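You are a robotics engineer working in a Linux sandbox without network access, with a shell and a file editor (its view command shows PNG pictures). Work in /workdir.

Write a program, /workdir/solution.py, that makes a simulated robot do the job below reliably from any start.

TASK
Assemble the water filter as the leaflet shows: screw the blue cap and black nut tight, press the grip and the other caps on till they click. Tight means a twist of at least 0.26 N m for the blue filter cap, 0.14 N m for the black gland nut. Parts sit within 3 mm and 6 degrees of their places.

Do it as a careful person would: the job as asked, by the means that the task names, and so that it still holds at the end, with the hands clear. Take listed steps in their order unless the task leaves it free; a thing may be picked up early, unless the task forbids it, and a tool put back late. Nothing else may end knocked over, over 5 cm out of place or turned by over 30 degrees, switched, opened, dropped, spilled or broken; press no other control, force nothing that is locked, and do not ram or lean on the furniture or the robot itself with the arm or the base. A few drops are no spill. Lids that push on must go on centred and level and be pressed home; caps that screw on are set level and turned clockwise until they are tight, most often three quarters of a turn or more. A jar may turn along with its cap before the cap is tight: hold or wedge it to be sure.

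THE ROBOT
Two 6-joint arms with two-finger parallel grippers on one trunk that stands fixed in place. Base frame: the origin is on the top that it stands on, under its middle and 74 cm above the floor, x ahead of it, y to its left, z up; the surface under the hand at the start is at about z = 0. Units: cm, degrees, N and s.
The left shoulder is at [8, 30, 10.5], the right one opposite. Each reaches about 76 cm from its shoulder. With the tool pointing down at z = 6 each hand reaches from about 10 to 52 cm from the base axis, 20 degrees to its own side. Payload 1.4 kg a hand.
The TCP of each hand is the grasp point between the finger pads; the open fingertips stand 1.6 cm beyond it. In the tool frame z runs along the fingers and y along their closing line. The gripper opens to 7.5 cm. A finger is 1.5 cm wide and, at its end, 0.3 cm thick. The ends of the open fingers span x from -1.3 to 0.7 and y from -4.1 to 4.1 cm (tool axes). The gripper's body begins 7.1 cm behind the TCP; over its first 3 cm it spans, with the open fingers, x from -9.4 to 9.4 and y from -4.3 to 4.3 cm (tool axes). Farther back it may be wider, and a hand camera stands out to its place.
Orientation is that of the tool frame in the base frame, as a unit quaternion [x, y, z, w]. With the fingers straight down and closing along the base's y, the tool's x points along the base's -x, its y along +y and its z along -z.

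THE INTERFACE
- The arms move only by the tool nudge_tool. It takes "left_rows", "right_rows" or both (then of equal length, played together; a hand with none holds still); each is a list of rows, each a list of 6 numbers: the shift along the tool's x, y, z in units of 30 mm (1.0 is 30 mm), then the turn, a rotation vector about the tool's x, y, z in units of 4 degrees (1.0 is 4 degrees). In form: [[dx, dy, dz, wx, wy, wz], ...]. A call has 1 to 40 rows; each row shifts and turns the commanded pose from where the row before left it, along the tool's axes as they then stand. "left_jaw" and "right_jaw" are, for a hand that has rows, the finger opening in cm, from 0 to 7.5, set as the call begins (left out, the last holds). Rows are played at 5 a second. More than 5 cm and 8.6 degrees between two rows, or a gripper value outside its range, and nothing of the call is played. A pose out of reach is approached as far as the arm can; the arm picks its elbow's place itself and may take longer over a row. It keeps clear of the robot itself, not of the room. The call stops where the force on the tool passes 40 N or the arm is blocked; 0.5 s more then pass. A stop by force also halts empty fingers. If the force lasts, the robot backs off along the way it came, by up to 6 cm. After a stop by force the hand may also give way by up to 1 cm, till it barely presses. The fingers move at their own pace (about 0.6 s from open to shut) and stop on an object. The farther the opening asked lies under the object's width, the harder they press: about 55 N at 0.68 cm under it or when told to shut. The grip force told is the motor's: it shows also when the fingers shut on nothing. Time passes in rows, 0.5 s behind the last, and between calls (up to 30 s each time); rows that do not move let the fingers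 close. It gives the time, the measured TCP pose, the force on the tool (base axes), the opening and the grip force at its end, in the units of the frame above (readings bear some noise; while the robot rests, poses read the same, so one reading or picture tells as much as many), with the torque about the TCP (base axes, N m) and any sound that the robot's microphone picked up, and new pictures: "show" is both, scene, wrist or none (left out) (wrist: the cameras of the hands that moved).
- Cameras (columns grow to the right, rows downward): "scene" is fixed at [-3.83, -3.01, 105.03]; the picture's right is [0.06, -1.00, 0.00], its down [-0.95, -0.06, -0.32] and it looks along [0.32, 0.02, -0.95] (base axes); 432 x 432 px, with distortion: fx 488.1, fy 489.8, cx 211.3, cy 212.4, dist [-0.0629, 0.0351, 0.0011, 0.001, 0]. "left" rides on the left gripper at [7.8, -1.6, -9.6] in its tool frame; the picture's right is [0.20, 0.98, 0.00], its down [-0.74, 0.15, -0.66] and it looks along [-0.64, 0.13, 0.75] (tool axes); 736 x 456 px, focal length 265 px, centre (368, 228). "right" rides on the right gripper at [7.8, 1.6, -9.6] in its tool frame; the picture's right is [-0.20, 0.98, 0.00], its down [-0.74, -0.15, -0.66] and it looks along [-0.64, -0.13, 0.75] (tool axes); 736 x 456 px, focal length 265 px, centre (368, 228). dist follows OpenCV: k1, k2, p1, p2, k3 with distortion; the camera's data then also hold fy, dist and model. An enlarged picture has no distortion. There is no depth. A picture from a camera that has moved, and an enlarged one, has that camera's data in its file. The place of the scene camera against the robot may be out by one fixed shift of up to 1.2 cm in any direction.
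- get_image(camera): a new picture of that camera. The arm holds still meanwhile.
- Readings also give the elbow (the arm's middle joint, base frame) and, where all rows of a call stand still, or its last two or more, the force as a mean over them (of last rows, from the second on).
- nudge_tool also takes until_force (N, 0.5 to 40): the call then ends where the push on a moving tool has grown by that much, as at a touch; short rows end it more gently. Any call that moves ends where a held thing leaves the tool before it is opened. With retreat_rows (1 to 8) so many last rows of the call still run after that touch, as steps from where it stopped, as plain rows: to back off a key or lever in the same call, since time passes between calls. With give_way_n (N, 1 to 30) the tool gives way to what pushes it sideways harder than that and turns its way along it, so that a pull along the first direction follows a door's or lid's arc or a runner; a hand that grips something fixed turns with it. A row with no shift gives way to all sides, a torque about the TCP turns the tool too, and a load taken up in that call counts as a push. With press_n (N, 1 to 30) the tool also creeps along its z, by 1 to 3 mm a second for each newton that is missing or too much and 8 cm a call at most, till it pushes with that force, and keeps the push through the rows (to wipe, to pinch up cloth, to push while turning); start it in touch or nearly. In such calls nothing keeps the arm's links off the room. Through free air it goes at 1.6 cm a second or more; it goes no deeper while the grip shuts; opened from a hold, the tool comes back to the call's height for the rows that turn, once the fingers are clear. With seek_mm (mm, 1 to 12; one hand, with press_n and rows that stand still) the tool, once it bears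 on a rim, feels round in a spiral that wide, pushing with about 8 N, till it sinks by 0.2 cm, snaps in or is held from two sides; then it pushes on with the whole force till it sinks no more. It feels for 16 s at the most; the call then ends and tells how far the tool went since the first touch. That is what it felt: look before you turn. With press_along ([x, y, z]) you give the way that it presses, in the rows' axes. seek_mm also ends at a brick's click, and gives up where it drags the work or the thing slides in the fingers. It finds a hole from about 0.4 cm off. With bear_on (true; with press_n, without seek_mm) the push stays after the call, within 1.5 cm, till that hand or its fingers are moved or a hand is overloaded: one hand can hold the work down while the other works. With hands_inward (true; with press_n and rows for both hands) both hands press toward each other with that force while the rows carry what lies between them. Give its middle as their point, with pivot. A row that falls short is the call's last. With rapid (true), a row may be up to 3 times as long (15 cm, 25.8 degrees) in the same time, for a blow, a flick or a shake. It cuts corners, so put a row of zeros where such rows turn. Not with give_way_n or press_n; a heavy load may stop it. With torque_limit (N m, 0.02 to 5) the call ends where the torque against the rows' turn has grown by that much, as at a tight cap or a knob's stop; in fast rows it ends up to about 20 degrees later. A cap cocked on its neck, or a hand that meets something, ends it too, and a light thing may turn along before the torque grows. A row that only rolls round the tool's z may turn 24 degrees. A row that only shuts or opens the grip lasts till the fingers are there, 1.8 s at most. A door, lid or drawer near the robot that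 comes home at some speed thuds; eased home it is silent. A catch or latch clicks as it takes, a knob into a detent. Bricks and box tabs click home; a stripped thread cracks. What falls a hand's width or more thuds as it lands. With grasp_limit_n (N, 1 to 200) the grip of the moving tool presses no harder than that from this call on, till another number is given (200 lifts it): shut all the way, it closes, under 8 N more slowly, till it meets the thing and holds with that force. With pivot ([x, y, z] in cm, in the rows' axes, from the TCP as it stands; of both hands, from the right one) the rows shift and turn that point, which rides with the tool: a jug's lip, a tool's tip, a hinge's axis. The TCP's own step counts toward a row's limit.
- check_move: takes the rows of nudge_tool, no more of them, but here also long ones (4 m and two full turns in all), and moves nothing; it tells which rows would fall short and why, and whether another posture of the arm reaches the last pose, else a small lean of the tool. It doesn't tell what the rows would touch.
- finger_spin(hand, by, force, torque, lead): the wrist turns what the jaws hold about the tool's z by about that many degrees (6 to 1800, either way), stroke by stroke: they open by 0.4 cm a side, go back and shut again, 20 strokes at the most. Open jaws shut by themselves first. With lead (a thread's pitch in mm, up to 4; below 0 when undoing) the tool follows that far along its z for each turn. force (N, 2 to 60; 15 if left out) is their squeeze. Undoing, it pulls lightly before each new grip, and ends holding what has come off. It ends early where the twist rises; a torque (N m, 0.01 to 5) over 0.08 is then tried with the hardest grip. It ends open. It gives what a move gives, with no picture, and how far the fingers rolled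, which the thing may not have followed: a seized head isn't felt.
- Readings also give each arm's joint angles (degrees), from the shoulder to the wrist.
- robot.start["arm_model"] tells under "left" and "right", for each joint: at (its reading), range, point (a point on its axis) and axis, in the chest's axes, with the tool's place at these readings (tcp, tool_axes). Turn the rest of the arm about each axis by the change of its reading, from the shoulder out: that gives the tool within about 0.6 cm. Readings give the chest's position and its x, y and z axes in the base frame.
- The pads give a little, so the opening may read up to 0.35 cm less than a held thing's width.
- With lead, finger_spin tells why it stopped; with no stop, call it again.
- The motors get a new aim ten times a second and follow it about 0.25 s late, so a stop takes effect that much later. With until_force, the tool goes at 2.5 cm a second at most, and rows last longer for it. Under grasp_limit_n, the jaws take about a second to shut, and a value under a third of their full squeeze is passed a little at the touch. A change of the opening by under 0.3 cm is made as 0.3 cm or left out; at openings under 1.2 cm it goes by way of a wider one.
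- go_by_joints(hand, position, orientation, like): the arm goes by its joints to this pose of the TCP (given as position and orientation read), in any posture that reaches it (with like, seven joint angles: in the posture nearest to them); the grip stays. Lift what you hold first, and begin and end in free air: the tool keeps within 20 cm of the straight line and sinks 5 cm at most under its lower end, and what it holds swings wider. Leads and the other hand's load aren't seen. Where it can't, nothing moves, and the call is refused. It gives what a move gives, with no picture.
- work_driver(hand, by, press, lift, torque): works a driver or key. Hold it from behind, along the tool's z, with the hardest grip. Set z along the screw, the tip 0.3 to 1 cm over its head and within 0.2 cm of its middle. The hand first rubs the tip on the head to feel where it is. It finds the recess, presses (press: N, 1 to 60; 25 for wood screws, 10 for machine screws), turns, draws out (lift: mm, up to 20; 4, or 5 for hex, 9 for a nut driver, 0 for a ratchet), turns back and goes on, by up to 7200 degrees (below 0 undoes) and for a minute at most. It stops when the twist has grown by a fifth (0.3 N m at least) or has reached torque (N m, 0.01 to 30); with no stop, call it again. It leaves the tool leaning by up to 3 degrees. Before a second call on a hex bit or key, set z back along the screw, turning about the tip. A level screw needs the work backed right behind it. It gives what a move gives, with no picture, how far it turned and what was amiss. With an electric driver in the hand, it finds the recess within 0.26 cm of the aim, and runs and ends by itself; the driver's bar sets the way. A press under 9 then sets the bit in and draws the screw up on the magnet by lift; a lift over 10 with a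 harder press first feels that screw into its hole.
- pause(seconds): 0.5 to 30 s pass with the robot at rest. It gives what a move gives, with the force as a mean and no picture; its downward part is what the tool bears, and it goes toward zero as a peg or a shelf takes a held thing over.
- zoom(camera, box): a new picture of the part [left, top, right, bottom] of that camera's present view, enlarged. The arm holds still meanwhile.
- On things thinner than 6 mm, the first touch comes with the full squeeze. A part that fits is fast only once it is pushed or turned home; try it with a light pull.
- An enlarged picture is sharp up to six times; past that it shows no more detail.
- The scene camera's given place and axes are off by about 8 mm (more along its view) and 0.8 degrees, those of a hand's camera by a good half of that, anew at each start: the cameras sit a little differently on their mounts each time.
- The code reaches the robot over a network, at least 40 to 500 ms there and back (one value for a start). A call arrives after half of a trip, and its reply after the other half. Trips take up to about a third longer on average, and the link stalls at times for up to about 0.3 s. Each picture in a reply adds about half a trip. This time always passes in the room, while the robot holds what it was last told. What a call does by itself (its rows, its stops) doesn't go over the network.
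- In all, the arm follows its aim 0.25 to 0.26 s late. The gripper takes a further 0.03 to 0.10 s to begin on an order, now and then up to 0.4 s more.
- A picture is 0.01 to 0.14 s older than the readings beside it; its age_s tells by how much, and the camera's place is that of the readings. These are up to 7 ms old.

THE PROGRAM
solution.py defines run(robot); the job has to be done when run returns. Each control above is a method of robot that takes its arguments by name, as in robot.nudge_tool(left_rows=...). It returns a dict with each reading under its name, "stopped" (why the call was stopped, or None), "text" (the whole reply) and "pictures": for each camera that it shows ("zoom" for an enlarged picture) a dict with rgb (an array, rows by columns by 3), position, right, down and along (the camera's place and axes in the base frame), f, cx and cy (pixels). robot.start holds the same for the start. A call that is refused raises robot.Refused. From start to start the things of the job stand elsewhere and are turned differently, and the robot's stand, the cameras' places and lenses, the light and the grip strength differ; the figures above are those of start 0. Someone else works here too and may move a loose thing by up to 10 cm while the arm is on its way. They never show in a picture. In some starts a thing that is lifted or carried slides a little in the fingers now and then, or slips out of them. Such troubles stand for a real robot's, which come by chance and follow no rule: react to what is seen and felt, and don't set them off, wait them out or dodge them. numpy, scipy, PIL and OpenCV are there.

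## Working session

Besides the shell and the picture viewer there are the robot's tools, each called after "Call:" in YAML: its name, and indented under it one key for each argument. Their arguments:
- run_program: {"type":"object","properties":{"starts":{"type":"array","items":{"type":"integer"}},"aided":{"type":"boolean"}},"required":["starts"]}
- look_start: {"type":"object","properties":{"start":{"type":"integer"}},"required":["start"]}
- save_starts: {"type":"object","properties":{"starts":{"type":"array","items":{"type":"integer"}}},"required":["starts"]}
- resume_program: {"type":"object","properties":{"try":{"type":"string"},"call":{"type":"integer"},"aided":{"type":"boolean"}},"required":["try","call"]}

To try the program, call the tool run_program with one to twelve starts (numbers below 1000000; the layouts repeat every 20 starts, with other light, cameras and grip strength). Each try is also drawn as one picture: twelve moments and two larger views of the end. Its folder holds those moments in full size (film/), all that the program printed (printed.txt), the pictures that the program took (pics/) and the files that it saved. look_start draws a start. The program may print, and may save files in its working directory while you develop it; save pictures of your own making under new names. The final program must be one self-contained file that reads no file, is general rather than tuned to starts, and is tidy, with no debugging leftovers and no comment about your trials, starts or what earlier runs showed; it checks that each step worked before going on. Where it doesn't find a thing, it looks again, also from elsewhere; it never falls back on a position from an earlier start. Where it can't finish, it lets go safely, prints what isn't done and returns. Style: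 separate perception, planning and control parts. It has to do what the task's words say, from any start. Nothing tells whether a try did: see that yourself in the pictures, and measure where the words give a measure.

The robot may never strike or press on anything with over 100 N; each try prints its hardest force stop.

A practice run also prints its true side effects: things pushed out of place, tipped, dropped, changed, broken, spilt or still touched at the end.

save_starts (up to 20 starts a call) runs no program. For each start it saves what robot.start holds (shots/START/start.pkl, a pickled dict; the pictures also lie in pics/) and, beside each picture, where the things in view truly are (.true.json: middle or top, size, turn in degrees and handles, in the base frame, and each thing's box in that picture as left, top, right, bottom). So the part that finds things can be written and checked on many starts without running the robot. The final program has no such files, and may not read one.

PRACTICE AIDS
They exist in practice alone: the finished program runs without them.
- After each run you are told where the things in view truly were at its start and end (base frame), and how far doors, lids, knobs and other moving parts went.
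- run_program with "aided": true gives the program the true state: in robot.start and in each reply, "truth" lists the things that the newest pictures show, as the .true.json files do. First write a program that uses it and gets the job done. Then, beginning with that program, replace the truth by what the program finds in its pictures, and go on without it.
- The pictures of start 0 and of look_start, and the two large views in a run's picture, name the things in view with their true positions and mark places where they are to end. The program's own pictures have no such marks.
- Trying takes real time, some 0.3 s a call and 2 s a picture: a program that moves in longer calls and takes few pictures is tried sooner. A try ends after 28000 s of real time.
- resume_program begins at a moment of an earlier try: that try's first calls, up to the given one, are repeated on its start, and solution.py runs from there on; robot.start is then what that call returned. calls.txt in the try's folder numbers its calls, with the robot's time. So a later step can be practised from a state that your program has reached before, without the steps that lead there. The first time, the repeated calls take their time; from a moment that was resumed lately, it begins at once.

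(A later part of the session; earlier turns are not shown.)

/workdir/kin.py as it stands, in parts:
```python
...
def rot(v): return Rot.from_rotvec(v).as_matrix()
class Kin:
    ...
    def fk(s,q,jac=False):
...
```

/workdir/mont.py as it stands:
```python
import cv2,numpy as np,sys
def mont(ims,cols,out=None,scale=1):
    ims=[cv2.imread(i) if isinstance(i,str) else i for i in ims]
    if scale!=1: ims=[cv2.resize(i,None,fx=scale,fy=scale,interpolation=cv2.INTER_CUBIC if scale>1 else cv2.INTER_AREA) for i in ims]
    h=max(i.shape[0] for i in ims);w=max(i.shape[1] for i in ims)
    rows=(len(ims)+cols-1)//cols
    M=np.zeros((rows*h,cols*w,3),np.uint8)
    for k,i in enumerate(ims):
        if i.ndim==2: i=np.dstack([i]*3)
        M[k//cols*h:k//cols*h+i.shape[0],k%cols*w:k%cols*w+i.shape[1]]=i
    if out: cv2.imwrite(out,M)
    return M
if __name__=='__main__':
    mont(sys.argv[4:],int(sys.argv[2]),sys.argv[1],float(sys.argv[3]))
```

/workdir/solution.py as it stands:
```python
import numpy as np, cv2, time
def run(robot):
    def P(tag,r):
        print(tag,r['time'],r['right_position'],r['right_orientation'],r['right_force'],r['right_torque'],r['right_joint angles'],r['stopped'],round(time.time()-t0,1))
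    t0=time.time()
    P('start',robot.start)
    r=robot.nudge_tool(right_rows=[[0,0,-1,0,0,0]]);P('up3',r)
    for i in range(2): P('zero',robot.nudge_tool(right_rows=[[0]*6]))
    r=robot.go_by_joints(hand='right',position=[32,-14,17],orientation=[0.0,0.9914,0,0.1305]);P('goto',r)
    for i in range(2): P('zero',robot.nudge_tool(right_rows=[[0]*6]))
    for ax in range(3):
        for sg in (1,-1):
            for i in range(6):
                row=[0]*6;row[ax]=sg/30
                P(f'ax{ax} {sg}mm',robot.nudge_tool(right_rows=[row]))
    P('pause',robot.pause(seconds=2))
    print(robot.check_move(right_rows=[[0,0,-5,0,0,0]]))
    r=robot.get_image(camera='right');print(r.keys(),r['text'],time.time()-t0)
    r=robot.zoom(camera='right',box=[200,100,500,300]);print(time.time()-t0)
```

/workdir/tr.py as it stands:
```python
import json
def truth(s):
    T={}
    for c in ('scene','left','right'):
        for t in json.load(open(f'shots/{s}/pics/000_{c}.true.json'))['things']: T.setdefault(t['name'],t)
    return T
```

```bash
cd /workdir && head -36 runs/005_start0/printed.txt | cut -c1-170
```

```text
start 0.0 [39.89, -29.75, 13.08] [0.003, 1.0, 0.003, 0.003] [-0.6, 0.4, 0.2] [-0.01, 0.04, 0.02] [0.2, 24.8, 0.0, 72.9, 82.0, 89.7, 0.5] None 0.0
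up3 0.9 [39.83, -29.69, 15.51] [0.002, 1.0, 0.003, 0.005] [-4.5, -0.6, -3.1] [-0.01, 0.0, 0.02] [0.3, 25.4, 0.0, 66.4, 87.7, 89.7, 0.5] None 0.7
zero 1.8 [39.84, -29.69, 15.52] [0.002, 1.0, 0.003, 0.005] [-3.4, 0.2, -1.8] [-0.01, -0.03, -0.01] [0.3, 25.4, 0.0, 66.4, 87.6, 89.7, 0.5] None 1.3
zero 2.7 [39.85, -29.69, 15.52] [0.002, 1.0, 0.003, 0.005] [-5.0, 0.4, -2.0] [0.02, -0.05, -0.02] [0.3, 25.4, 0.0, 66.4, 87.6, 89.7, 0.5] None 1.9
goto 3.9 [31.99, -14.01, 17.01] [-0.002, 0.992, -0.001, 0.127] [2.7, 1.4, 1.9] [0.03, 0.01, 0.02] [31.6, 4.8, 0.0, 88.5, 74.2, 97.6, 30.6] None 3.0
zero 4.8 [31.96, -13.93, 16.98] [-0.003, 0.992, 0.0, 0.127] [2.4, 1.0, 2.3] [0.03, 0.02, 0.03] [31.7, 4.8, 0.0, 88.5, 74.2, 97.6, 30.6] None 3.6
zero 5.7 [31.95, -13.93, 16.98] [-0.003, 0.992, 0.0, 0.127] [2.1, 0.7, 1.5] [0.06, 0.01, 0.03] [31.7, 4.8, 0.0, 88.5, 74.2, 97.6, 30.6] None 4.2
ax0 1mm 6.6 [31.89, -13.95, 16.95] [-0.002, 0.992, -0.001, 0.126] [1.7, 1.7, 1.6] [0.02, 0.03, 0.04] [31.7, 4.7, 0.0, 88.7, 74.2, 97.6, 30.6] None 5.5
ax0 1mm 7.5 [31.71, -13.99, 16.89] [-0.002, 0.992, -0.001, 0.125] [2.0, 1.3, 1.2] [0.01, 0.02, 0.06] [31.8, 4.4, 0.0, 89.1, 74.2, 97.6, 30.7] None 6.1
ax0 1mm 8.4 [31.59, -14.0, 16.9] [-0.001, 0.992, -0.001, 0.126] [2.7, 0.6, 2.5] [0.02, 0.04, 0.06] [31.9, 4.1, 0.0, 89.4, 74.2, 97.6, 30.9] None 6.7
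ax0 1mm 9.3 [31.46, -14.01, 16.85] [-0.002, 0.992, -0.001, 0.125] [3.1, 0.8, 1.6] [0.01, 0.05, 0.02] [32.0, 3.9, 0.0, 89.7, 74.2, 97.6, 31.0] None 7.4
ax0 1mm 10.2 [31.38, -14.0, 16.9] [-0.002, 0.992, -0.001, 0.126] [3.1, 1.7, 1.8] [0.03, 0.02, 0.03] [32.2, 3.7, 0.0, 89.8, 74.2, 97.7, 31.1] None 8.0
ax0 1mm 11.2 [31.37, -14.0, 16.9] [-0.002, 0.992, -0.001, 0.126] [2.4, 1.3, 2.0] [0.0, 0.02, 0.01] [32.2, 3.7, 0.0, 89.8, 74.2, 97.7, 31.1] None 8.5
ax0 -1mm 12.1 [31.4, -14.01, 16.88] [-0.001, 0.992, -0.001, 0.126] [-2.5, -1.6, -1.7] [0.01, 0.03, 0.01] [32.1, 3.8, 0.0, 89.7, 74.2, 97.7, 31.1] None 10.1
ax0 -1mm 13.0 [31.41, -14.02, 16.88] [-0.001, 0.992, -0.001, 0.126] [-2.9, -2.5, -1.8] [0.0, 0.05, 0.05] [32.1, 3.8, 0.0, 89.7, 74.2, 97.7, 31.1] None 10.7
ax0 -1mm 13.9 [31.54, -14.01, 16.9] [-0.001, 0.992, -0.001, 0.126] [-3.5, -2.1, -2.2] [0.0, 0.02, 0.03] [32.0, 4.0, 0.0, 89.6, 74.2, 97.7, 31.1] None 11.4
ax0 -1mm 14.8 [31.71, -13.93, 16.94] [0.0, 0.992, 0.001, 0.128] [2.2, 1.4, 1.8] [0.01, 0.05, -0.03] [31.9, 4.1, 0.0, 89.4, 73.9, 97.6, 31.0] None 12.1
ax0 -1mm 15.7 [31.81, -13.89, 17.02] [0.0, 0.992, 0.002, 0.13] [-2.2, -1.1, -2.2] [0.0, 0.03, 0.02] [31.9, 4.2, 0.0, 89.1, 73.9, 97.6, 31.0] None 13.0
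ax0 -1mm 16.6 [31.88, -13.94, 17.02] [0.001, 0.992, 0.002, 0.13] [-3.4, -1.2, -2.5] [0.02, 0.04, 0.01] [31.7, 4.3, 0.0, 89.0, 73.9, 97.6, 31.0] None 13.6
ax1 1mm 17.5 [31.89, -13.89, 17.03] [0.001, 0.992, 0.002, 0.13] [-3.0, -2.2, -2.4] [0.04, 0.02, -0.04] [31.8, 4.3, 0.0, 88.9, 73.9, 97.6, 31.0] None 15.2
ax1 1mm 18.4 [31.93, -13.8, 16.94] [-0.001, 0.992, 0.001, 0.129] [-2.7, -1.6, -1.8] [0.04, 0.02, 0.02] [31.9, 4.7, 0.0, 88.7, 73.9, 97.7, 31.0] None 16.1
ax1 1mm 19.4 [31.91, -13.77, 16.94] [-0.001, 0.992, 0.001, 0.129] [-0.1, -0.6, -0.2] [-0.01, 0.02, 0.04] [32.0, 4.7, 0.0, 88.7, 73.9, 97.7, 31.0] None 16.8
ax1 1mm 20.2 [31.9, -13.66, 16.93] [-0.002, 0.992, 0.001, 0.129] [-1.6, -2.4, -1.1] [0.03, 0.03, 0.04] [32.2, 4.7, 0.0, 88.7, 73.9, 97.7, 31.1] None 17.6
ax1 1mm 21.1 [31.89, -13.57, 16.93] [-0.003, 0.992, 0.001, 0.129] [-1.9, -1.9, -1.8] [0.02, 0.03, 0.02] [32.3, 4.8, 0.0, 88.6, 73.9, 97.7, 31.2] None 18.3
ax1 1mm 22.1 [31.91, -13.42, 16.92] [-0.002, 0.992, 0.002, 0.129] [-2.4, -2.7, -2.6] [0.02, -0.01, 0.04] [32.5, 5.0, 0.0, 88.4, 73.9, 97.7, 31.4] None 19.0
ax1 -1mm 22.9 [31.93, -13.47, 16.93] [-0.002, 0.992, 0.002, 0.129] [0.7, 0.2, 0.3] [-0.01, 0.03, 0.03] [32.4, 4.9, 0.0, 88.4, 73.9, 97.7, 31.4] None 20.7
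ax1 -1mm 23.9 [31.9, -13.53, 16.91] [-0.001, 0.992, 0.002, 0.129] [2.6, 1.7, 1.5] [0.03, 0.06, 0.03] [32.3, 4.9, 0.0, 88.6, 73.9, 97.7, 31.4] None 21.5
ax1 -1mm 24.8 [32.03, -13.68, 16.94] [0.001, 0.992, 0.002, 0.129] [1.5, 1.7, 0.2] [0.01, 0.05, -0.01] [32.1, 4.9, 0.0, 88.5, 73.9, 97.7, 31.3] None 22.4
ax1 -1mm 25.7 [32.03, -13.68, 16.94] [0.001, 0.992, 0.002, 0.129] [1.1, 1.5, 0.6] [0.06, 0.02, -0.02] [32.0, 4.9, 0.0, 88.5, 73.9, 97.7, 31.3] None 23.2
ax1 -1mm 26.6 [32.0, -13.9, 16.9] [0.002, 0.992, 0.001, 0.128] [-0.7, 0.4, -0.7] [0.04, 0.01, -0.03] [31.7, 4.7, 0.0, 88.8, 73.9, 97.7, 31.0] None 24.1
ax1 -1mm 27.5 [31.96, -13.91, 16.95] [0.002, 0.992, 0.001, 0.13] [3.4, 2.9, 2.2] [-0.02, -0.03, -0.06] [31.7, 4.5, 0.0, 88.8, 73.9, 97.7, 31.0] None 24.8
ax2 1mm 28.4 [31.99, -13.95, 16.93] [0.002, 0.992, 0.001, 0.129] [1.3, 0.9, 0.6] [0.01, 0.01, 0.01] [31.6, 4.5, 0.0, 88.8, 73.9, 97.7, 30.9] None 26.4
ax2 1mm 29.3 [31.98, -14.01, 16.83] [0.002, 0.992, 0.0, 0.129] [1.3, 1.2, 1.5] [-0.01, 0.03, -0.04] [31.6, 4.5, 0.0, 89.1, 73.7, 97.7, 30.9] None 27.2
ax2 1mm 30.2 [31.97, -13.99, 16.72] [0.001, 0.992, 0.0, 0.128] [1.6, 1.7, 2.2] [0.02, 0.04, -0.05] [31.6, 4.5, 0.0, 89.4, 73.5, 97.7, 30.9] None 28.0
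ax2 1mm 31.1 [31.95, -13.97, 16.58] [0.001, 0.992, 0.0, 0.128] [1.6, 0.9, 1.6] [0.0, 0.04, 0.0] [31.6, 4.5, 0.0, 89.7, 73.3, 97.7, 30.9] None 28.8
ax2 1mm 32.0 [32.03, -13.99, 16.57] [0.001, 0.992, 0.0, 0.128] [0.5, 0.1, 0.8] [0.0, 0.06, -0.01] [31.6, 4.5, 0.0, 89.7, 73.1, 97.7, 30.9] None 29.7
```

```bash
cd /workdir
cat > gen1.py <<'E'
import pickle,numpy as np
from kin import *
d=pickle.load(open('shots/0/start.pkl','rb'))
D=np.diag([-1,1,-1.])
CAM={'left':(np.array([7.8,-1.6,-9.6]),np.array([-.64,.13,.75])),'right':(np.array([7.8,1.6,-9.6]),np.array([-.64,-.13,.75]))}
rng=np.random.default_rng(1)
out={}
for side,sg in(('left',1),('right',-1)):
    K=Kin(d,side);L=[]
    while len(L)<12:
        q=rng.uniform(K.rng[:,0]+.06,K.rng[:,1]-.06)
        T=K.fk(q);c=T[:3,:3]@CAM[side][0]+T[:3,3];a=T[:3,:3]@CAM[side][1]
        p=T[:3,3]
        if not(18<p[2]<30 and 15<p[0]<44 and -8<sg*p[1]<45 and c[2]>20 and T[2,2]<-.55 and a[2]<-.5): continue
        h=c+a*(-c[2]/a[2])
        if not(28<h[0]<46 and -22<sg*h[1]<25): continue
        if abs(q[0])>1.4: continue
        L.append((np.round(p,2).tolist(),np.round(Rot.from_matrix(T[:3,:3]).as_quat(),4).tolist(),np.round(np.insert(np.degrees(q),2,0),1).tolist()))
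    L.sort(key=lambda l:l[2][6]); out[side]=L
    for l in L: print(side,l)
open('solution.py','w').write('''import numpy as np, pickle, time
P=%r
def run(robot):
    log=[robot.start]
    robot.nudge_tool(left_rows=[[0,0,-.5,0,0,0]]+[[0,0,-.5,0,1,0]]*4,right_rows=[[0,0,-.5,0,0,0]]+[[0,0,-.5,0,1,0]]*4)
    for side,sg in (('left',1),('right',-1)):
        for p,o,q in P[side]:
            try: r=robot.go_by_joints(hand=side,position=p,orientation=o,like=q)
            except robot.Refused as e:
                print('refused',e);continue
            r=robot.nudge_tool(**{side+'_rows':[[0]*6]},show='wrist')
            r['side']=side;log.append(r)
        robot.go_by_joints(hand=side,position=[32,sg*36,22],orientation=[0,.966,0,.259])
    pickle.dump(log,open('log.pkl','wb'))
'''%out)
E
python3 gen1.py; python3 -c "
from kin import *
D=np.diag([-1,1,-1.]);print((D@rot([0,.1,0]))[:,2])"
```

```text
left ([32.49, 8.22, 22.04], [0.8567, 0.271, 0.3678, 0.2393], [61.9, -18.1, 0.0, 121.8, 34.8, 124.8, -96.5])
left ([34.62, 5.09, 18.33], [0.8608, 0.373, 0.2496, 0.24], [57.1, -4.9, 0.0, 110.5, 39.9, 112.8, -83.2])
left ([20.94, 27.61, 18.01], [0.7485, 0.6359, 0.053, 0.1806], [20.1, -42.4, 0.0, 120.2, 81.0, 85.2, -78.3])
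left ([29.22, 14.73, 21.51], [0.8181, 0.5455, -0.0195, 0.1811], [36.6, -10.6, 0.0, 94.4, 77.1, 81.0, -74.5])
left ([20.43, 20.79, 20.21], [0.7463, 0.6055, 0.1626, 0.2238], [66.3, -36.6, 0.0, 117.9, 77.3, 114.5, -40.3])
left ([24.77, 5.01, 18.31], [0.129, 0.9662, -0.2215, 0.0285], [39.2, 1.4, 0.0, 93.2, 68.4, 70.2, 27.0])
left ([20.28, 7.72, 25.48], [0.0847, 0.9683, -0.2336, 0.0245], [39.7, -6.6, 0.0, 84.6, 83.5, 69.8, 33.1])
left ([32.0, 22.47, 21.69], [-0.4172, 0.7995, -0.4174, -0.112], [-16.5, 1.0, 0.0, 102.2, 81.7, 39.0, 36.3])
left ([15.86, 18.38, 20.68], [-0.423, 0.7827, -0.4285, 0.1578], [-20.0, -65.9, 0.0, 133.8, 78.3, 44.5, 51.3])
left ([15.64, 14.87, 20.48], [-0.3637, 0.8734, -0.3054, 0.1074], [36.9, -52.2, 0.0, 125.7, 69.2, 83.2, 84.4])
left ([32.94, -5.69, 20.97], [-0.4526, 0.8185, -0.2574, -0.2429], [35.1, 21.1, 0.0, 76.8, 64.8, 51.7, 99.0])
left ([29.6, 4.62, 24.84], [-0.5135, 0.7592, -0.3962, -0.0538], [29.0, -19.2, 0.0, 113.5, 44.1, 65.4, 106.6])
right ([34.36, -30.19, 24.32], [0.8428, -0.444, 0.2886, -0.0957], [16.3, -27.4, 0.0, 111.7, 63.1, 104.6, -112.4])
right ([33.6, -30.38, 21.5], [0.7876, -0.5668, 0.23, -0.0741], [17.8, -20.6, 0.0, 109.3, 68.0, 105.9, -94.1])
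right ([25.64, -17.21, 27.47], [0.8614, -0.3037, 0.3907, -0.1142], [72.7, -24.1, 0.0, 108.2, 80.7, 136.1, -74.9])
right ([27.53, -22.41, 29.32], [0.767, -0.5668, 0.2134, -0.212], [43.8, -25.0, 0.0, 93.5, 81.8, 109.4, -68.5])
right ([29.83, 5.0, 23.43], [0.0922, 0.8815, 0.4317, -0.1672], [34.7, 17.5, 0.0, 81.0, 55.9, 39.3, 58.9])
right ([18.42, -14.4, 22.8], [0.3019, 0.8537, 0.4213, 0.0496], [9.2, -45.8, 0.0, 126.5, 64.5, 51.2, 60.8])
right ([24.63, -1.84, 24.69], [0.1719, 0.9106, 0.3528, -0.1299], [32.7, -0.4, 0.0, 92.6, 66.9, 50.2, 61.8])
right ([19.48, -1.28, 19.43], [0.1514, 0.9612, 0.2045, -0.1063], [45.9, -0.0, 0.0, 95.9, 71.1, 66.5, 66.5])
right ([17.59, -0.55, 27.69], [0.2027, 0.8849, 0.3956, -0.1394], [43.1, -16.3, 0.0, 104.1, 57.1, 52.3, 81.2])
right ([31.8, -2.2, 21.24], [0.412, 0.8878, 0.1803, -0.0976], [31.9, 13.6, 0.0, 76.0, 78.6, 69.3, 83.9])
right ([16.59, 7.99, 19.63], [0.274, 0.8798, 0.388, 0.0183], [67.4, -12.8, 0.0, 117.9, 29.2, 88.2, 102.8])
right ([35.24, -10.62, 20.41], [0.6547, 0.6933, 0.3012, -0.0078], [19.5, -13.3, 0.0, 111.7, 50.0, 74.0, 110.7])
[-0.09983342  0.         -0.99500417]
```

```bash
cd /workdir && sed -i 's/\[0,0,-.5,0,1,0\]/[0,0,-.5,0,-1,0]/g' solution.py
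```

```text
(no output)
```

Call:
run_program:
  starts: [0,7,15]

```text
start 0: the program ran to its end; ended at 63 s after 51 calls; force stops 0; side effects: none; picture: runs/006_start0/film.png
truly, at the start (base frame, cm): cream ceramic cartridge middle [49.4, -0.1, 4.6], turned -33.0 degrees; black carbon core middle [42.8, -32.0, 6.4], turned -90.0 degrees; red gasket middle [30.8, -23.0, 2.6], turned -90.0 degrees; mesh strainer middle [22.3, 26.1, 1.9], turned 99.0 degrees; steel valve ball middle [29.8, 10.0, 3.1], turned -90.0 degrees; pump piston middle [42.8, 11.0, 7.1], turned -90.0 degrees; blue filter cap middle [22.6, -22.1, 3.1], turned -160.0 degrees; orange dust cap middle [52.7, -30.5, 1.0], turned 100.0 degrees; yellow inlet cap middle [40.1, 34.0, 3.6], turned -39.0 degrees; black gland nut middle [50.8, 31.3, 0.9], turned -83.0 degrees; red palm grip middle [48.6, 20.2, 2.0], turned -18.0 degrees; filter pump body middle [33.8, -6.0, 6.3], turned -90.0 degrees; water filter board middle [36.8, -6.0, 1.8], turned -90.0 degrees; water filter leaflet middle [63.6, -6.2, 13.3], turned -89.0 degrees
truly, at the end (base frame, cm): cream ceramic cartridge middle [49.4, -0.1, 4.6], turned -33.0 degrees; black carbon core middle [42.8, -32.0, 6.4], turned -90.0 degrees; red gasket middle [30.8, -23.0, 2.6], turned -90.0 degrees; mesh strainer middle [22.3, 26.1, 1.9], turned 99.0 degrees; steel valve ball middle [29.8, 10.0, 3.1], turned -90.0 degrees; pump piston middle [42.8, 11.0, 7.1], turned -90.0 degrees; blue filter cap middle [22.6, -22.1, 3.1], turned -160.0 degrees; orange dust cap middle [52.7, -30.5, 1.0], turned 100.0 degrees; yellow inlet cap middle [40.1, 34.0, 3.6], turned -39.0 degrees; black gland nut middle [50.8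, 31.3, 0.9], turned -83.0 degrees; red palm grip middle [48.6, 20.2, 2.0], turned -18.0 degrees; filter pump body middle [33.8, -6.0, 6.3], turned -90.0 degrees; water filter board middle [36.8, -6.0, 1.8], turned -90.0 degrees; water filter leaflet middle [63.6, -6.2, 13.3], turned -89.0 degrees

start 7: the program ran to its end; ended at 80 s after 51 calls; force stops 0; side effects: none; picture: runs/006_start7/film.png
truly, at the start (base frame, cm): cream ceramic cartridge middle [42.5, 0.6, 6.1], turned 24.0 degrees; black carbon core middle [42.8, -27.0, 6.4], turned -90.0 degrees; red gasket middle [30.8, -18.0, 2.6], turned -90.0 degrees; mesh strainer middle [38.8, 42.2, 3.4], turned -23.0 degrees; pump piston middle [42.8, 16.0, 7.1], turned -90.0 degrees; blue filter cap middle [20.5, -21.8, 3.1], turned -9.0 degrees; orange dust cap middle [48.3, -29.2, 1.0], turned 178.0 degrees; yellow inlet cap middle [53.6, 34.6, 1.6], turned -85.0 degrees; black gland nut middle [31.8, 37.6, 2.4], turned 30.0 degrees; red palm grip middle [45.2, 41.4, 2.7], turned 136.0 degrees; filter pump body middle [33.8, -1.0, 6.3], turned -90.0 degrees; water filter board middle [36.8, -1.0, 1.8], turned -90.0 degrees; water filter leaflet middle [58.5, 1.5, 13.3], turned -90.0 degrees; steel pot arm middle [23.9, 29.1, -27.1], turned 0.0 degrees; green hiking shorts middle [22.9, -69.3, 3.3], its own corners (two of the hem, then the upper outer ends) [[18.1, -68.3, 0.1], [18.7, -80.0, 0.1], [29.6, -81.4, 0.5], [32.2, -66.5, 0.3]], the middle of its top edge [25.0, -76.9, 0.1], 19% lying open
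truly, at the end (base frame, cm): cream ceramic cartridge middle [42.5, 0.6, 6.1], turned 24.0 degrees; black carbon core middle [42.8, -27.0, 6.4], turned -90.0 degrees; red gasket middle [30.8, -18.0, 2.6], turned -90.0 degrees; mesh strainer middle [38.8, 42.2, 3.4], turned -23.0 degrees; pump piston middle [42.8, 16.0, 7.1], turned -90.0 degrees; blue filter cap middle [20.5, -21.8, 3.1], turned -9.0 degrees; orange dust cap middle [48.3, -29.2, 1.0], turned 178.0 degrees; yellow inlet cap middle [53.6, 34.6, 1.6], turned -85.0 degrees; black gland nut middle [31.8, 37.6, 2.4], turned 30.0 degrees; red palm grip middle [45.2, 41.4, 2.7], turned 136.0 degrees; filter pump body middle [33.8, -1.0, 6.3], turned -90.0 degrees; green hiking shorts middle [22.9, -69.3, 3.3], its own corners (two of the hem, then the upper outer ends) [[18.1, -68.3, 0.1], [18.7, -80.0, 0.1], [29.6, -81.4, 0.5], [32.2, -66.5, 0.3]], the middle of its top edge [25.0, -76.9, 0.1], 19% lying open; water filter board middle [36.8, -1.0, 1.8], turned -90.0 degrees

start 15: the program ran to its end; ended at 58 s after 51 calls; force stops 0; side effects: none; picture: runs/006_start15/film.png
truly, at the start (base frame, cm): cream ceramic cartridge middle [40.3, -24.3, 6.1], turned -73.0 degrees; black carbon core middle [42.8, -37.0, 6.4], turned -90.0 degrees; red gasket middle [30.8, -28.0, 2.6], turned -90.0 degrees; mesh strainer middle [28.7, 31.3, 3.4], turned -120.0 degrees; steel valve ball middle [29.8, 5.0, 3.1], turned -90.0 degrees; blue filter cap middle [16.5, -41.9, 2.7], turned 48.0 degrees; orange dust cap middle [34.6, -35.1, 2.5], turned -101.0 degrees; yellow inlet cap middle [34.1, 27.2, 3.6], turned -26.0 degrees; black gland nut middle [52.3, 13.9, 0.9], turned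 -23.0 degrees; red palm grip middle [44.2, 31.3, 2.7], turned -148.0 degrees; filter pump body middle [33.8, -11.0, 6.3], turned -90.0 degrees; water filter board middle [36.8, -11.0, 1.8], turned -90.0 degrees; water filter leaflet middle [62.7, -12.6, 13.3], turned -85.0 degrees
truly, at the end (base frame, cm): cream ceramic cartridge middle [40.3, -24.3, 6.1], turned -73.0 degrees; black carbon core middle [42.8, -37.0, 6.4], turned -90.0 degrees; red gasket middle [30.8, -28.0, 2.6], turned -90.0 degrees; mesh strainer middle [28.7, 31.3, 3.4], turned -120.0 degrees; steel valve ball middle [29.8, 5.0, 3.1], turned -90.0 degrees; pump piston middle [42.8, 6.0, 7.1], turned -90.0 degrees; blue filter cap middle [16.5, -41.9, 2.7], turned 48.0 degrees; orange dust cap middle [34.6, -35.1, 2.5], turned -101.0 degrees; yellow inlet cap middle [34.1, 27.2, 3.6], turned -26.0 degrees; black gland nut middle [52.3, 13.9, 0.9], turned -23.0 degrees; red palm grip middle [44.2, 31.3, 2.7], turned -148.0 degrees; filter pump body middle [33.8, -11.0, 6.3], turned -90.0 degrees; water filter board middle [36.8, -11.0, 1.8], turned -90.0 degrees; water filter leaflet middle [62.7, -12.6, 13.3], turned -85.0 degrees
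```

```bash
cd /workdir; ls runs; ls -la --time-style=full-iso runs/*/log.pkl
```

```text
002_start0
003_start0
004_start0
005_start0
006_start0
006_start15
006_start7
-rw-r--r-- 1 agent agent 26799478 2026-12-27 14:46:35.283812900 +0000 runs/006_start0/log.pkl
-rw-r--r-- 1 agent agent 26799341 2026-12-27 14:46:32.639813018 +0000 runs/006_start15/log.pkl
-rw-r--r-- 1 agent agent 26799471 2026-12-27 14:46:43.399812535 +0000 runs/006_start7/log.pkl
```

```bash
cd /workdir; df -h . | tail -1; python3 - <<'E'
import pickle,cv2
from mont import mont
L=pickle.load(open('runs/006_start0/log.pkl','rb'))
ims=[r['pictures'][r['side']]['rgb'][:,:,::-1] for r in L[1:]]
mont(ims,4,'v/a.png',0.62)
E
```

```text
/dev/vda        252G  1.6G   80G   2% /
```

View /workdir/v/a.png

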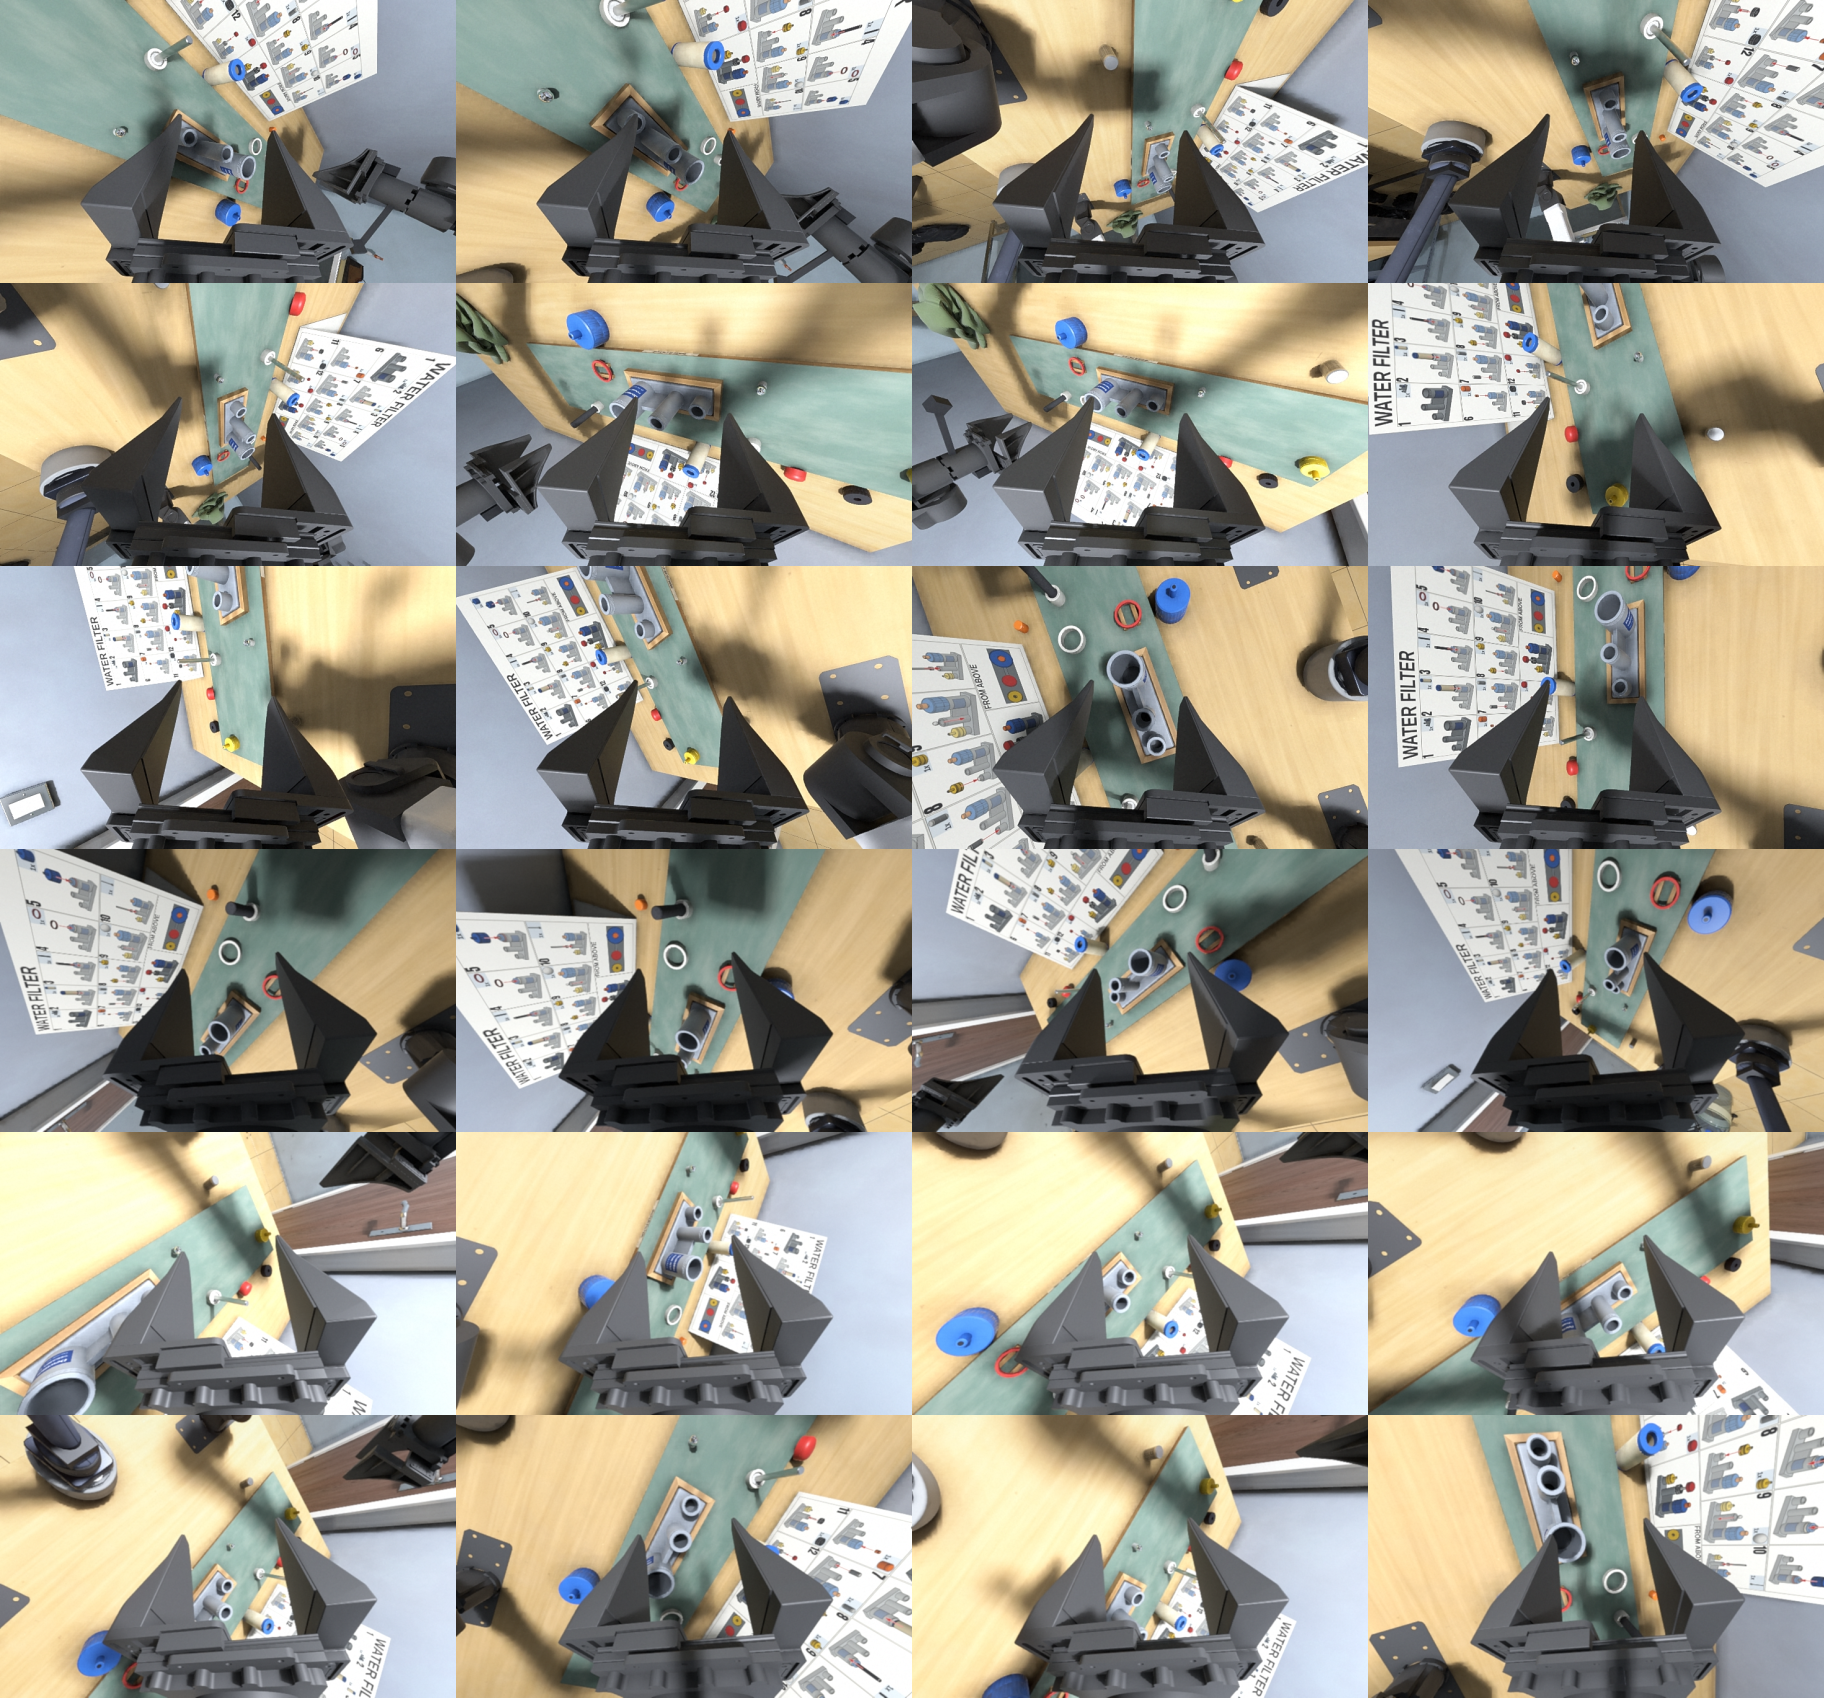

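```bash
cd /workdir
cat > gen2.py <<'E'
import pickle,numpy as np
from kin import *
from tr import truth
d=pickle.load(open('shots/0/start.pkl','rb'))
CAM={'left':(np.array([7.8,-1.6,-9.6]),np.array([-.64,.13,.75])),'right':(np.array([7.8,1.6,-9.6]),np.array([-.64,-.13,.75]))}
rng=np.random.default_rng(2)
def fmt(T,q): return (np.round(T[:3,3],2).tolist(),np.round(Rot.from_matrix(T[:3,:3]).as_quat(),4).tolist(),np.round(np.insert(np.degrees(q),2,0),1).tolist())
K={s:Kin(d,s) for s in CAM}
# hands looking at each other
G={}
def pose(z,x,p):
    z=np.array(z,float);z/=np.linalg.norm(z);x=np.array(x,float);x-=z*(x@z);x/=np.linalg.norm(x)
    T=np.eye(4);T[:3,:3]=np.c_[x,np.cross(z,x),z];T[:3,3]=p;return T
def ik(s,T):
    for i in range(30):
        q=K[s].ik(T,None if i==0 else rng.uniform(K[s].rng[:,0],K[s].rng[:,1])*.5+.5*K[s].at)
        if q is not None: return q
A=[]
for side,z,x,p in [('right',[.3,1,0],[-1,0,0],[34,-4,30]),('left',[.8,-.6,-.1],[-1,0,0],[24,6,32]),('right',[.3,1,0],[0,0,-1],[34,-4,30]),('right',[.3,1,0],[-1,0,1],[34,-4,30])]:
    T=pose(z,x,p);q=ik(side,T);print(side,None if q is None else fmt(T,q))
    if q is not None: A.append((side,fmt(T,q)))
open('solution.py','w').write('''import numpy as np, pickle, time
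A=%r
def run(robot):
    log=[robot.start]
    robot.nudge_tool(left_rows=[[0,0,-.5,0,0,0]]+[[0,0,-.5,0,-1,0]]*4,right_rows=[[0,0,-.5,0,0,0]]+[[0,0,-.5,0,-1,0]]*4)
    for k,(side,(p,o,q)) in enumerate(A):
        try: r=robot.go_by_joints(hand=side,position=p,orientation=o,like=q)
        except robot.Refused as e:
            print('refused',e);continue
        if k:
            r=robot.nudge_tool(left_rows=[[0]*6],right_rows=[[0]*6],show='wrist');log.append(r)
    for jaw in (7.5,5,2.5,0):
        r=robot.nudge_tool(left_rows=[[0]*6]*4,right_rows=[[0]*6]*4,left_jaw=jaw,right_jaw=jaw,show='wrist');log.append(r)
        for s in ('left','right'):
            z=robot.zoom(camera=s,box=[200,140,560,363]);r['pictures']['z'+s]=z['pictures']['zoom']
    pickle.dump(log,open('log.pkl','wb'))
'''%A)
E
python3 gen2.py
```

```text
right ([34.0, -4.0, 30.0], [0.1027, 0.6996, 0.6996, 0.1027], [17.8, -10.9, 0.0, 129.3, -28.5, 34.5, 90.0])
left ([24.0, 6.0, 32.0], [-0.2872, 0.6836, -0.5791, 0.339], [55.1, -50.7, 0.0, 136.5, 10.2, 108.1, 84.3])
right ([34.0, -4.0, 30.0], [-0.4221, 0.5673, 0.4221, 0.5673], [23.5, -20.6, 0.0, 126.2, -15.5, 40.2, 0.0])
right None
```

Call:
run_program:
  starts: [1]

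```text
start 1: the program ran to its end; ended at 17 s after 17 calls; force stops 0; side effects: none; picture: runs/007_start1/film.png
truly, at the start (base frame, cm): cream ceramic cartridge middle [38.4, -14.5, 6.1], turned -30.0 degrees; black carbon core middle [42.8, -27.0, 6.4], turned -90.0 degrees; red gasket middle [30.8, -18.0, 2.6], turned -90.0 degrees; mesh strainer middle [23.0, 13.2, 1.9], turned 7.0 degrees; steel valve ball middle [29.8, 15.0, 3.1], turned -90.0 degrees; pump piston middle [42.8, 16.0, 7.1], turned -90.0 degrees; blue filter cap middle [20.8, -18.7, 3.1], turned 159.0 degrees; orange dust cap middle [46.8, -32.9, 2.5], turned 134.0 degrees; yellow inlet cap middle [28.6, 35.2, 3.6], turned 121.0 degrees; black gland nut middle [27.0, 27.8, 2.4], turned 47.0 degrees; red palm grip middle [46.2, 23.9, 2.7], turned -68.0 degrees; filter pump body middle [33.8, -1.0, 6.3], turned -90.0 degrees; water filter leaflet middle [60.6, -7.3, 13.3], turned -87.0 degrees; water filter board middle [36.8, -1.0, 1.8], turned -90.0 degrees; green hiking shorts middle [22.9, -69.3, 3.3], its own corners (two of the hem, then the upper outer ends) [[18.1, -68.3, 0.1], [18.7, -80.0, 0.1], [29.6, -81.4, 0.5], [32.2, -66.5, 0.3]], the middle of its top edge [25.0, -76.9, 0.1], 19% lying open
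truly, at the end (base frame, cm): cream ceramic cartridge middle [38.4, -14.5, 6.1], turned -30.0 degrees; black carbon core middle [42.8, -27.0, 6.4], turned -90.0 degrees; red gasket middle [30.8, -18.0, 2.6], turned -90.0 degrees; mesh strainer middle [23.0, 13.2, 1.9], turned 7.0 degrees; pump piston middle [42.8, 16.0, 7.1], turned -90.0 degrees; blue filter cap middle [20.8, -18.7, 3.1], turned 159.0 degrees; yellow inlet cap middle [28.6, 35.2, 3.6], turned 121.0 degrees; black gland nut middle [27.0, 27.8, 2.4], turned 47.0 degrees; red palm grip middle [46.2, 23.9, 2.7], turned -68.0 degrees; filter pump body middle [33.8, -1.0, 6.3], turned -90.0 degrees; water filter board middle [36.8, -1.0, 1.8], turned -90.0 degrees; water filter leaflet middle [60.6, -7.3, 13.3], turned -87.0 degrees
refused it found no way there; nothing moved
```

```bash
cd /workdir; python3 - <<'E'
import pickle,cv2,numpy as np
from mont import mont
L=pickle.load(open('runs/007_start1/log.pkl','rb'))
g=lambda im:(255*(im[:,:,::-1]/255.)**.6).astype(np.uint8)
ims=[g(L[1]['pictures'][s]['rgb']) for s in('left','right')]+[g(L[k]['pictures'][s]['rgb']) for k in(2,-1) for s in('left','right')]
mont(ims,2,'v/a.png',1.2)
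for r in L: print(r['left_position'],r['right_position'],r['left_finger_gap'],r['left_finger_force'])
E
```

```text
[39.96, 29.71, 11.09] [39.77, -29.73, 13.09] 7.49 0.1
[39.17, 29.75, 18.4] [34.0, -4.0, 29.94] 7.49 0.0
[39.17, 29.75, 18.39] [34.0, -4.0, 29.93] 7.49 0.0
[39.07, 29.75, 18.41] [33.99, -4.0, 29.97] 5.02 0.0
[39.17, 29.75, 18.42] [33.99, -4.0, 29.97] 2.51 0.2
[39.17, 29.74, 18.43] [33.99, -4.0, 29.97] 0.0 42.4
```

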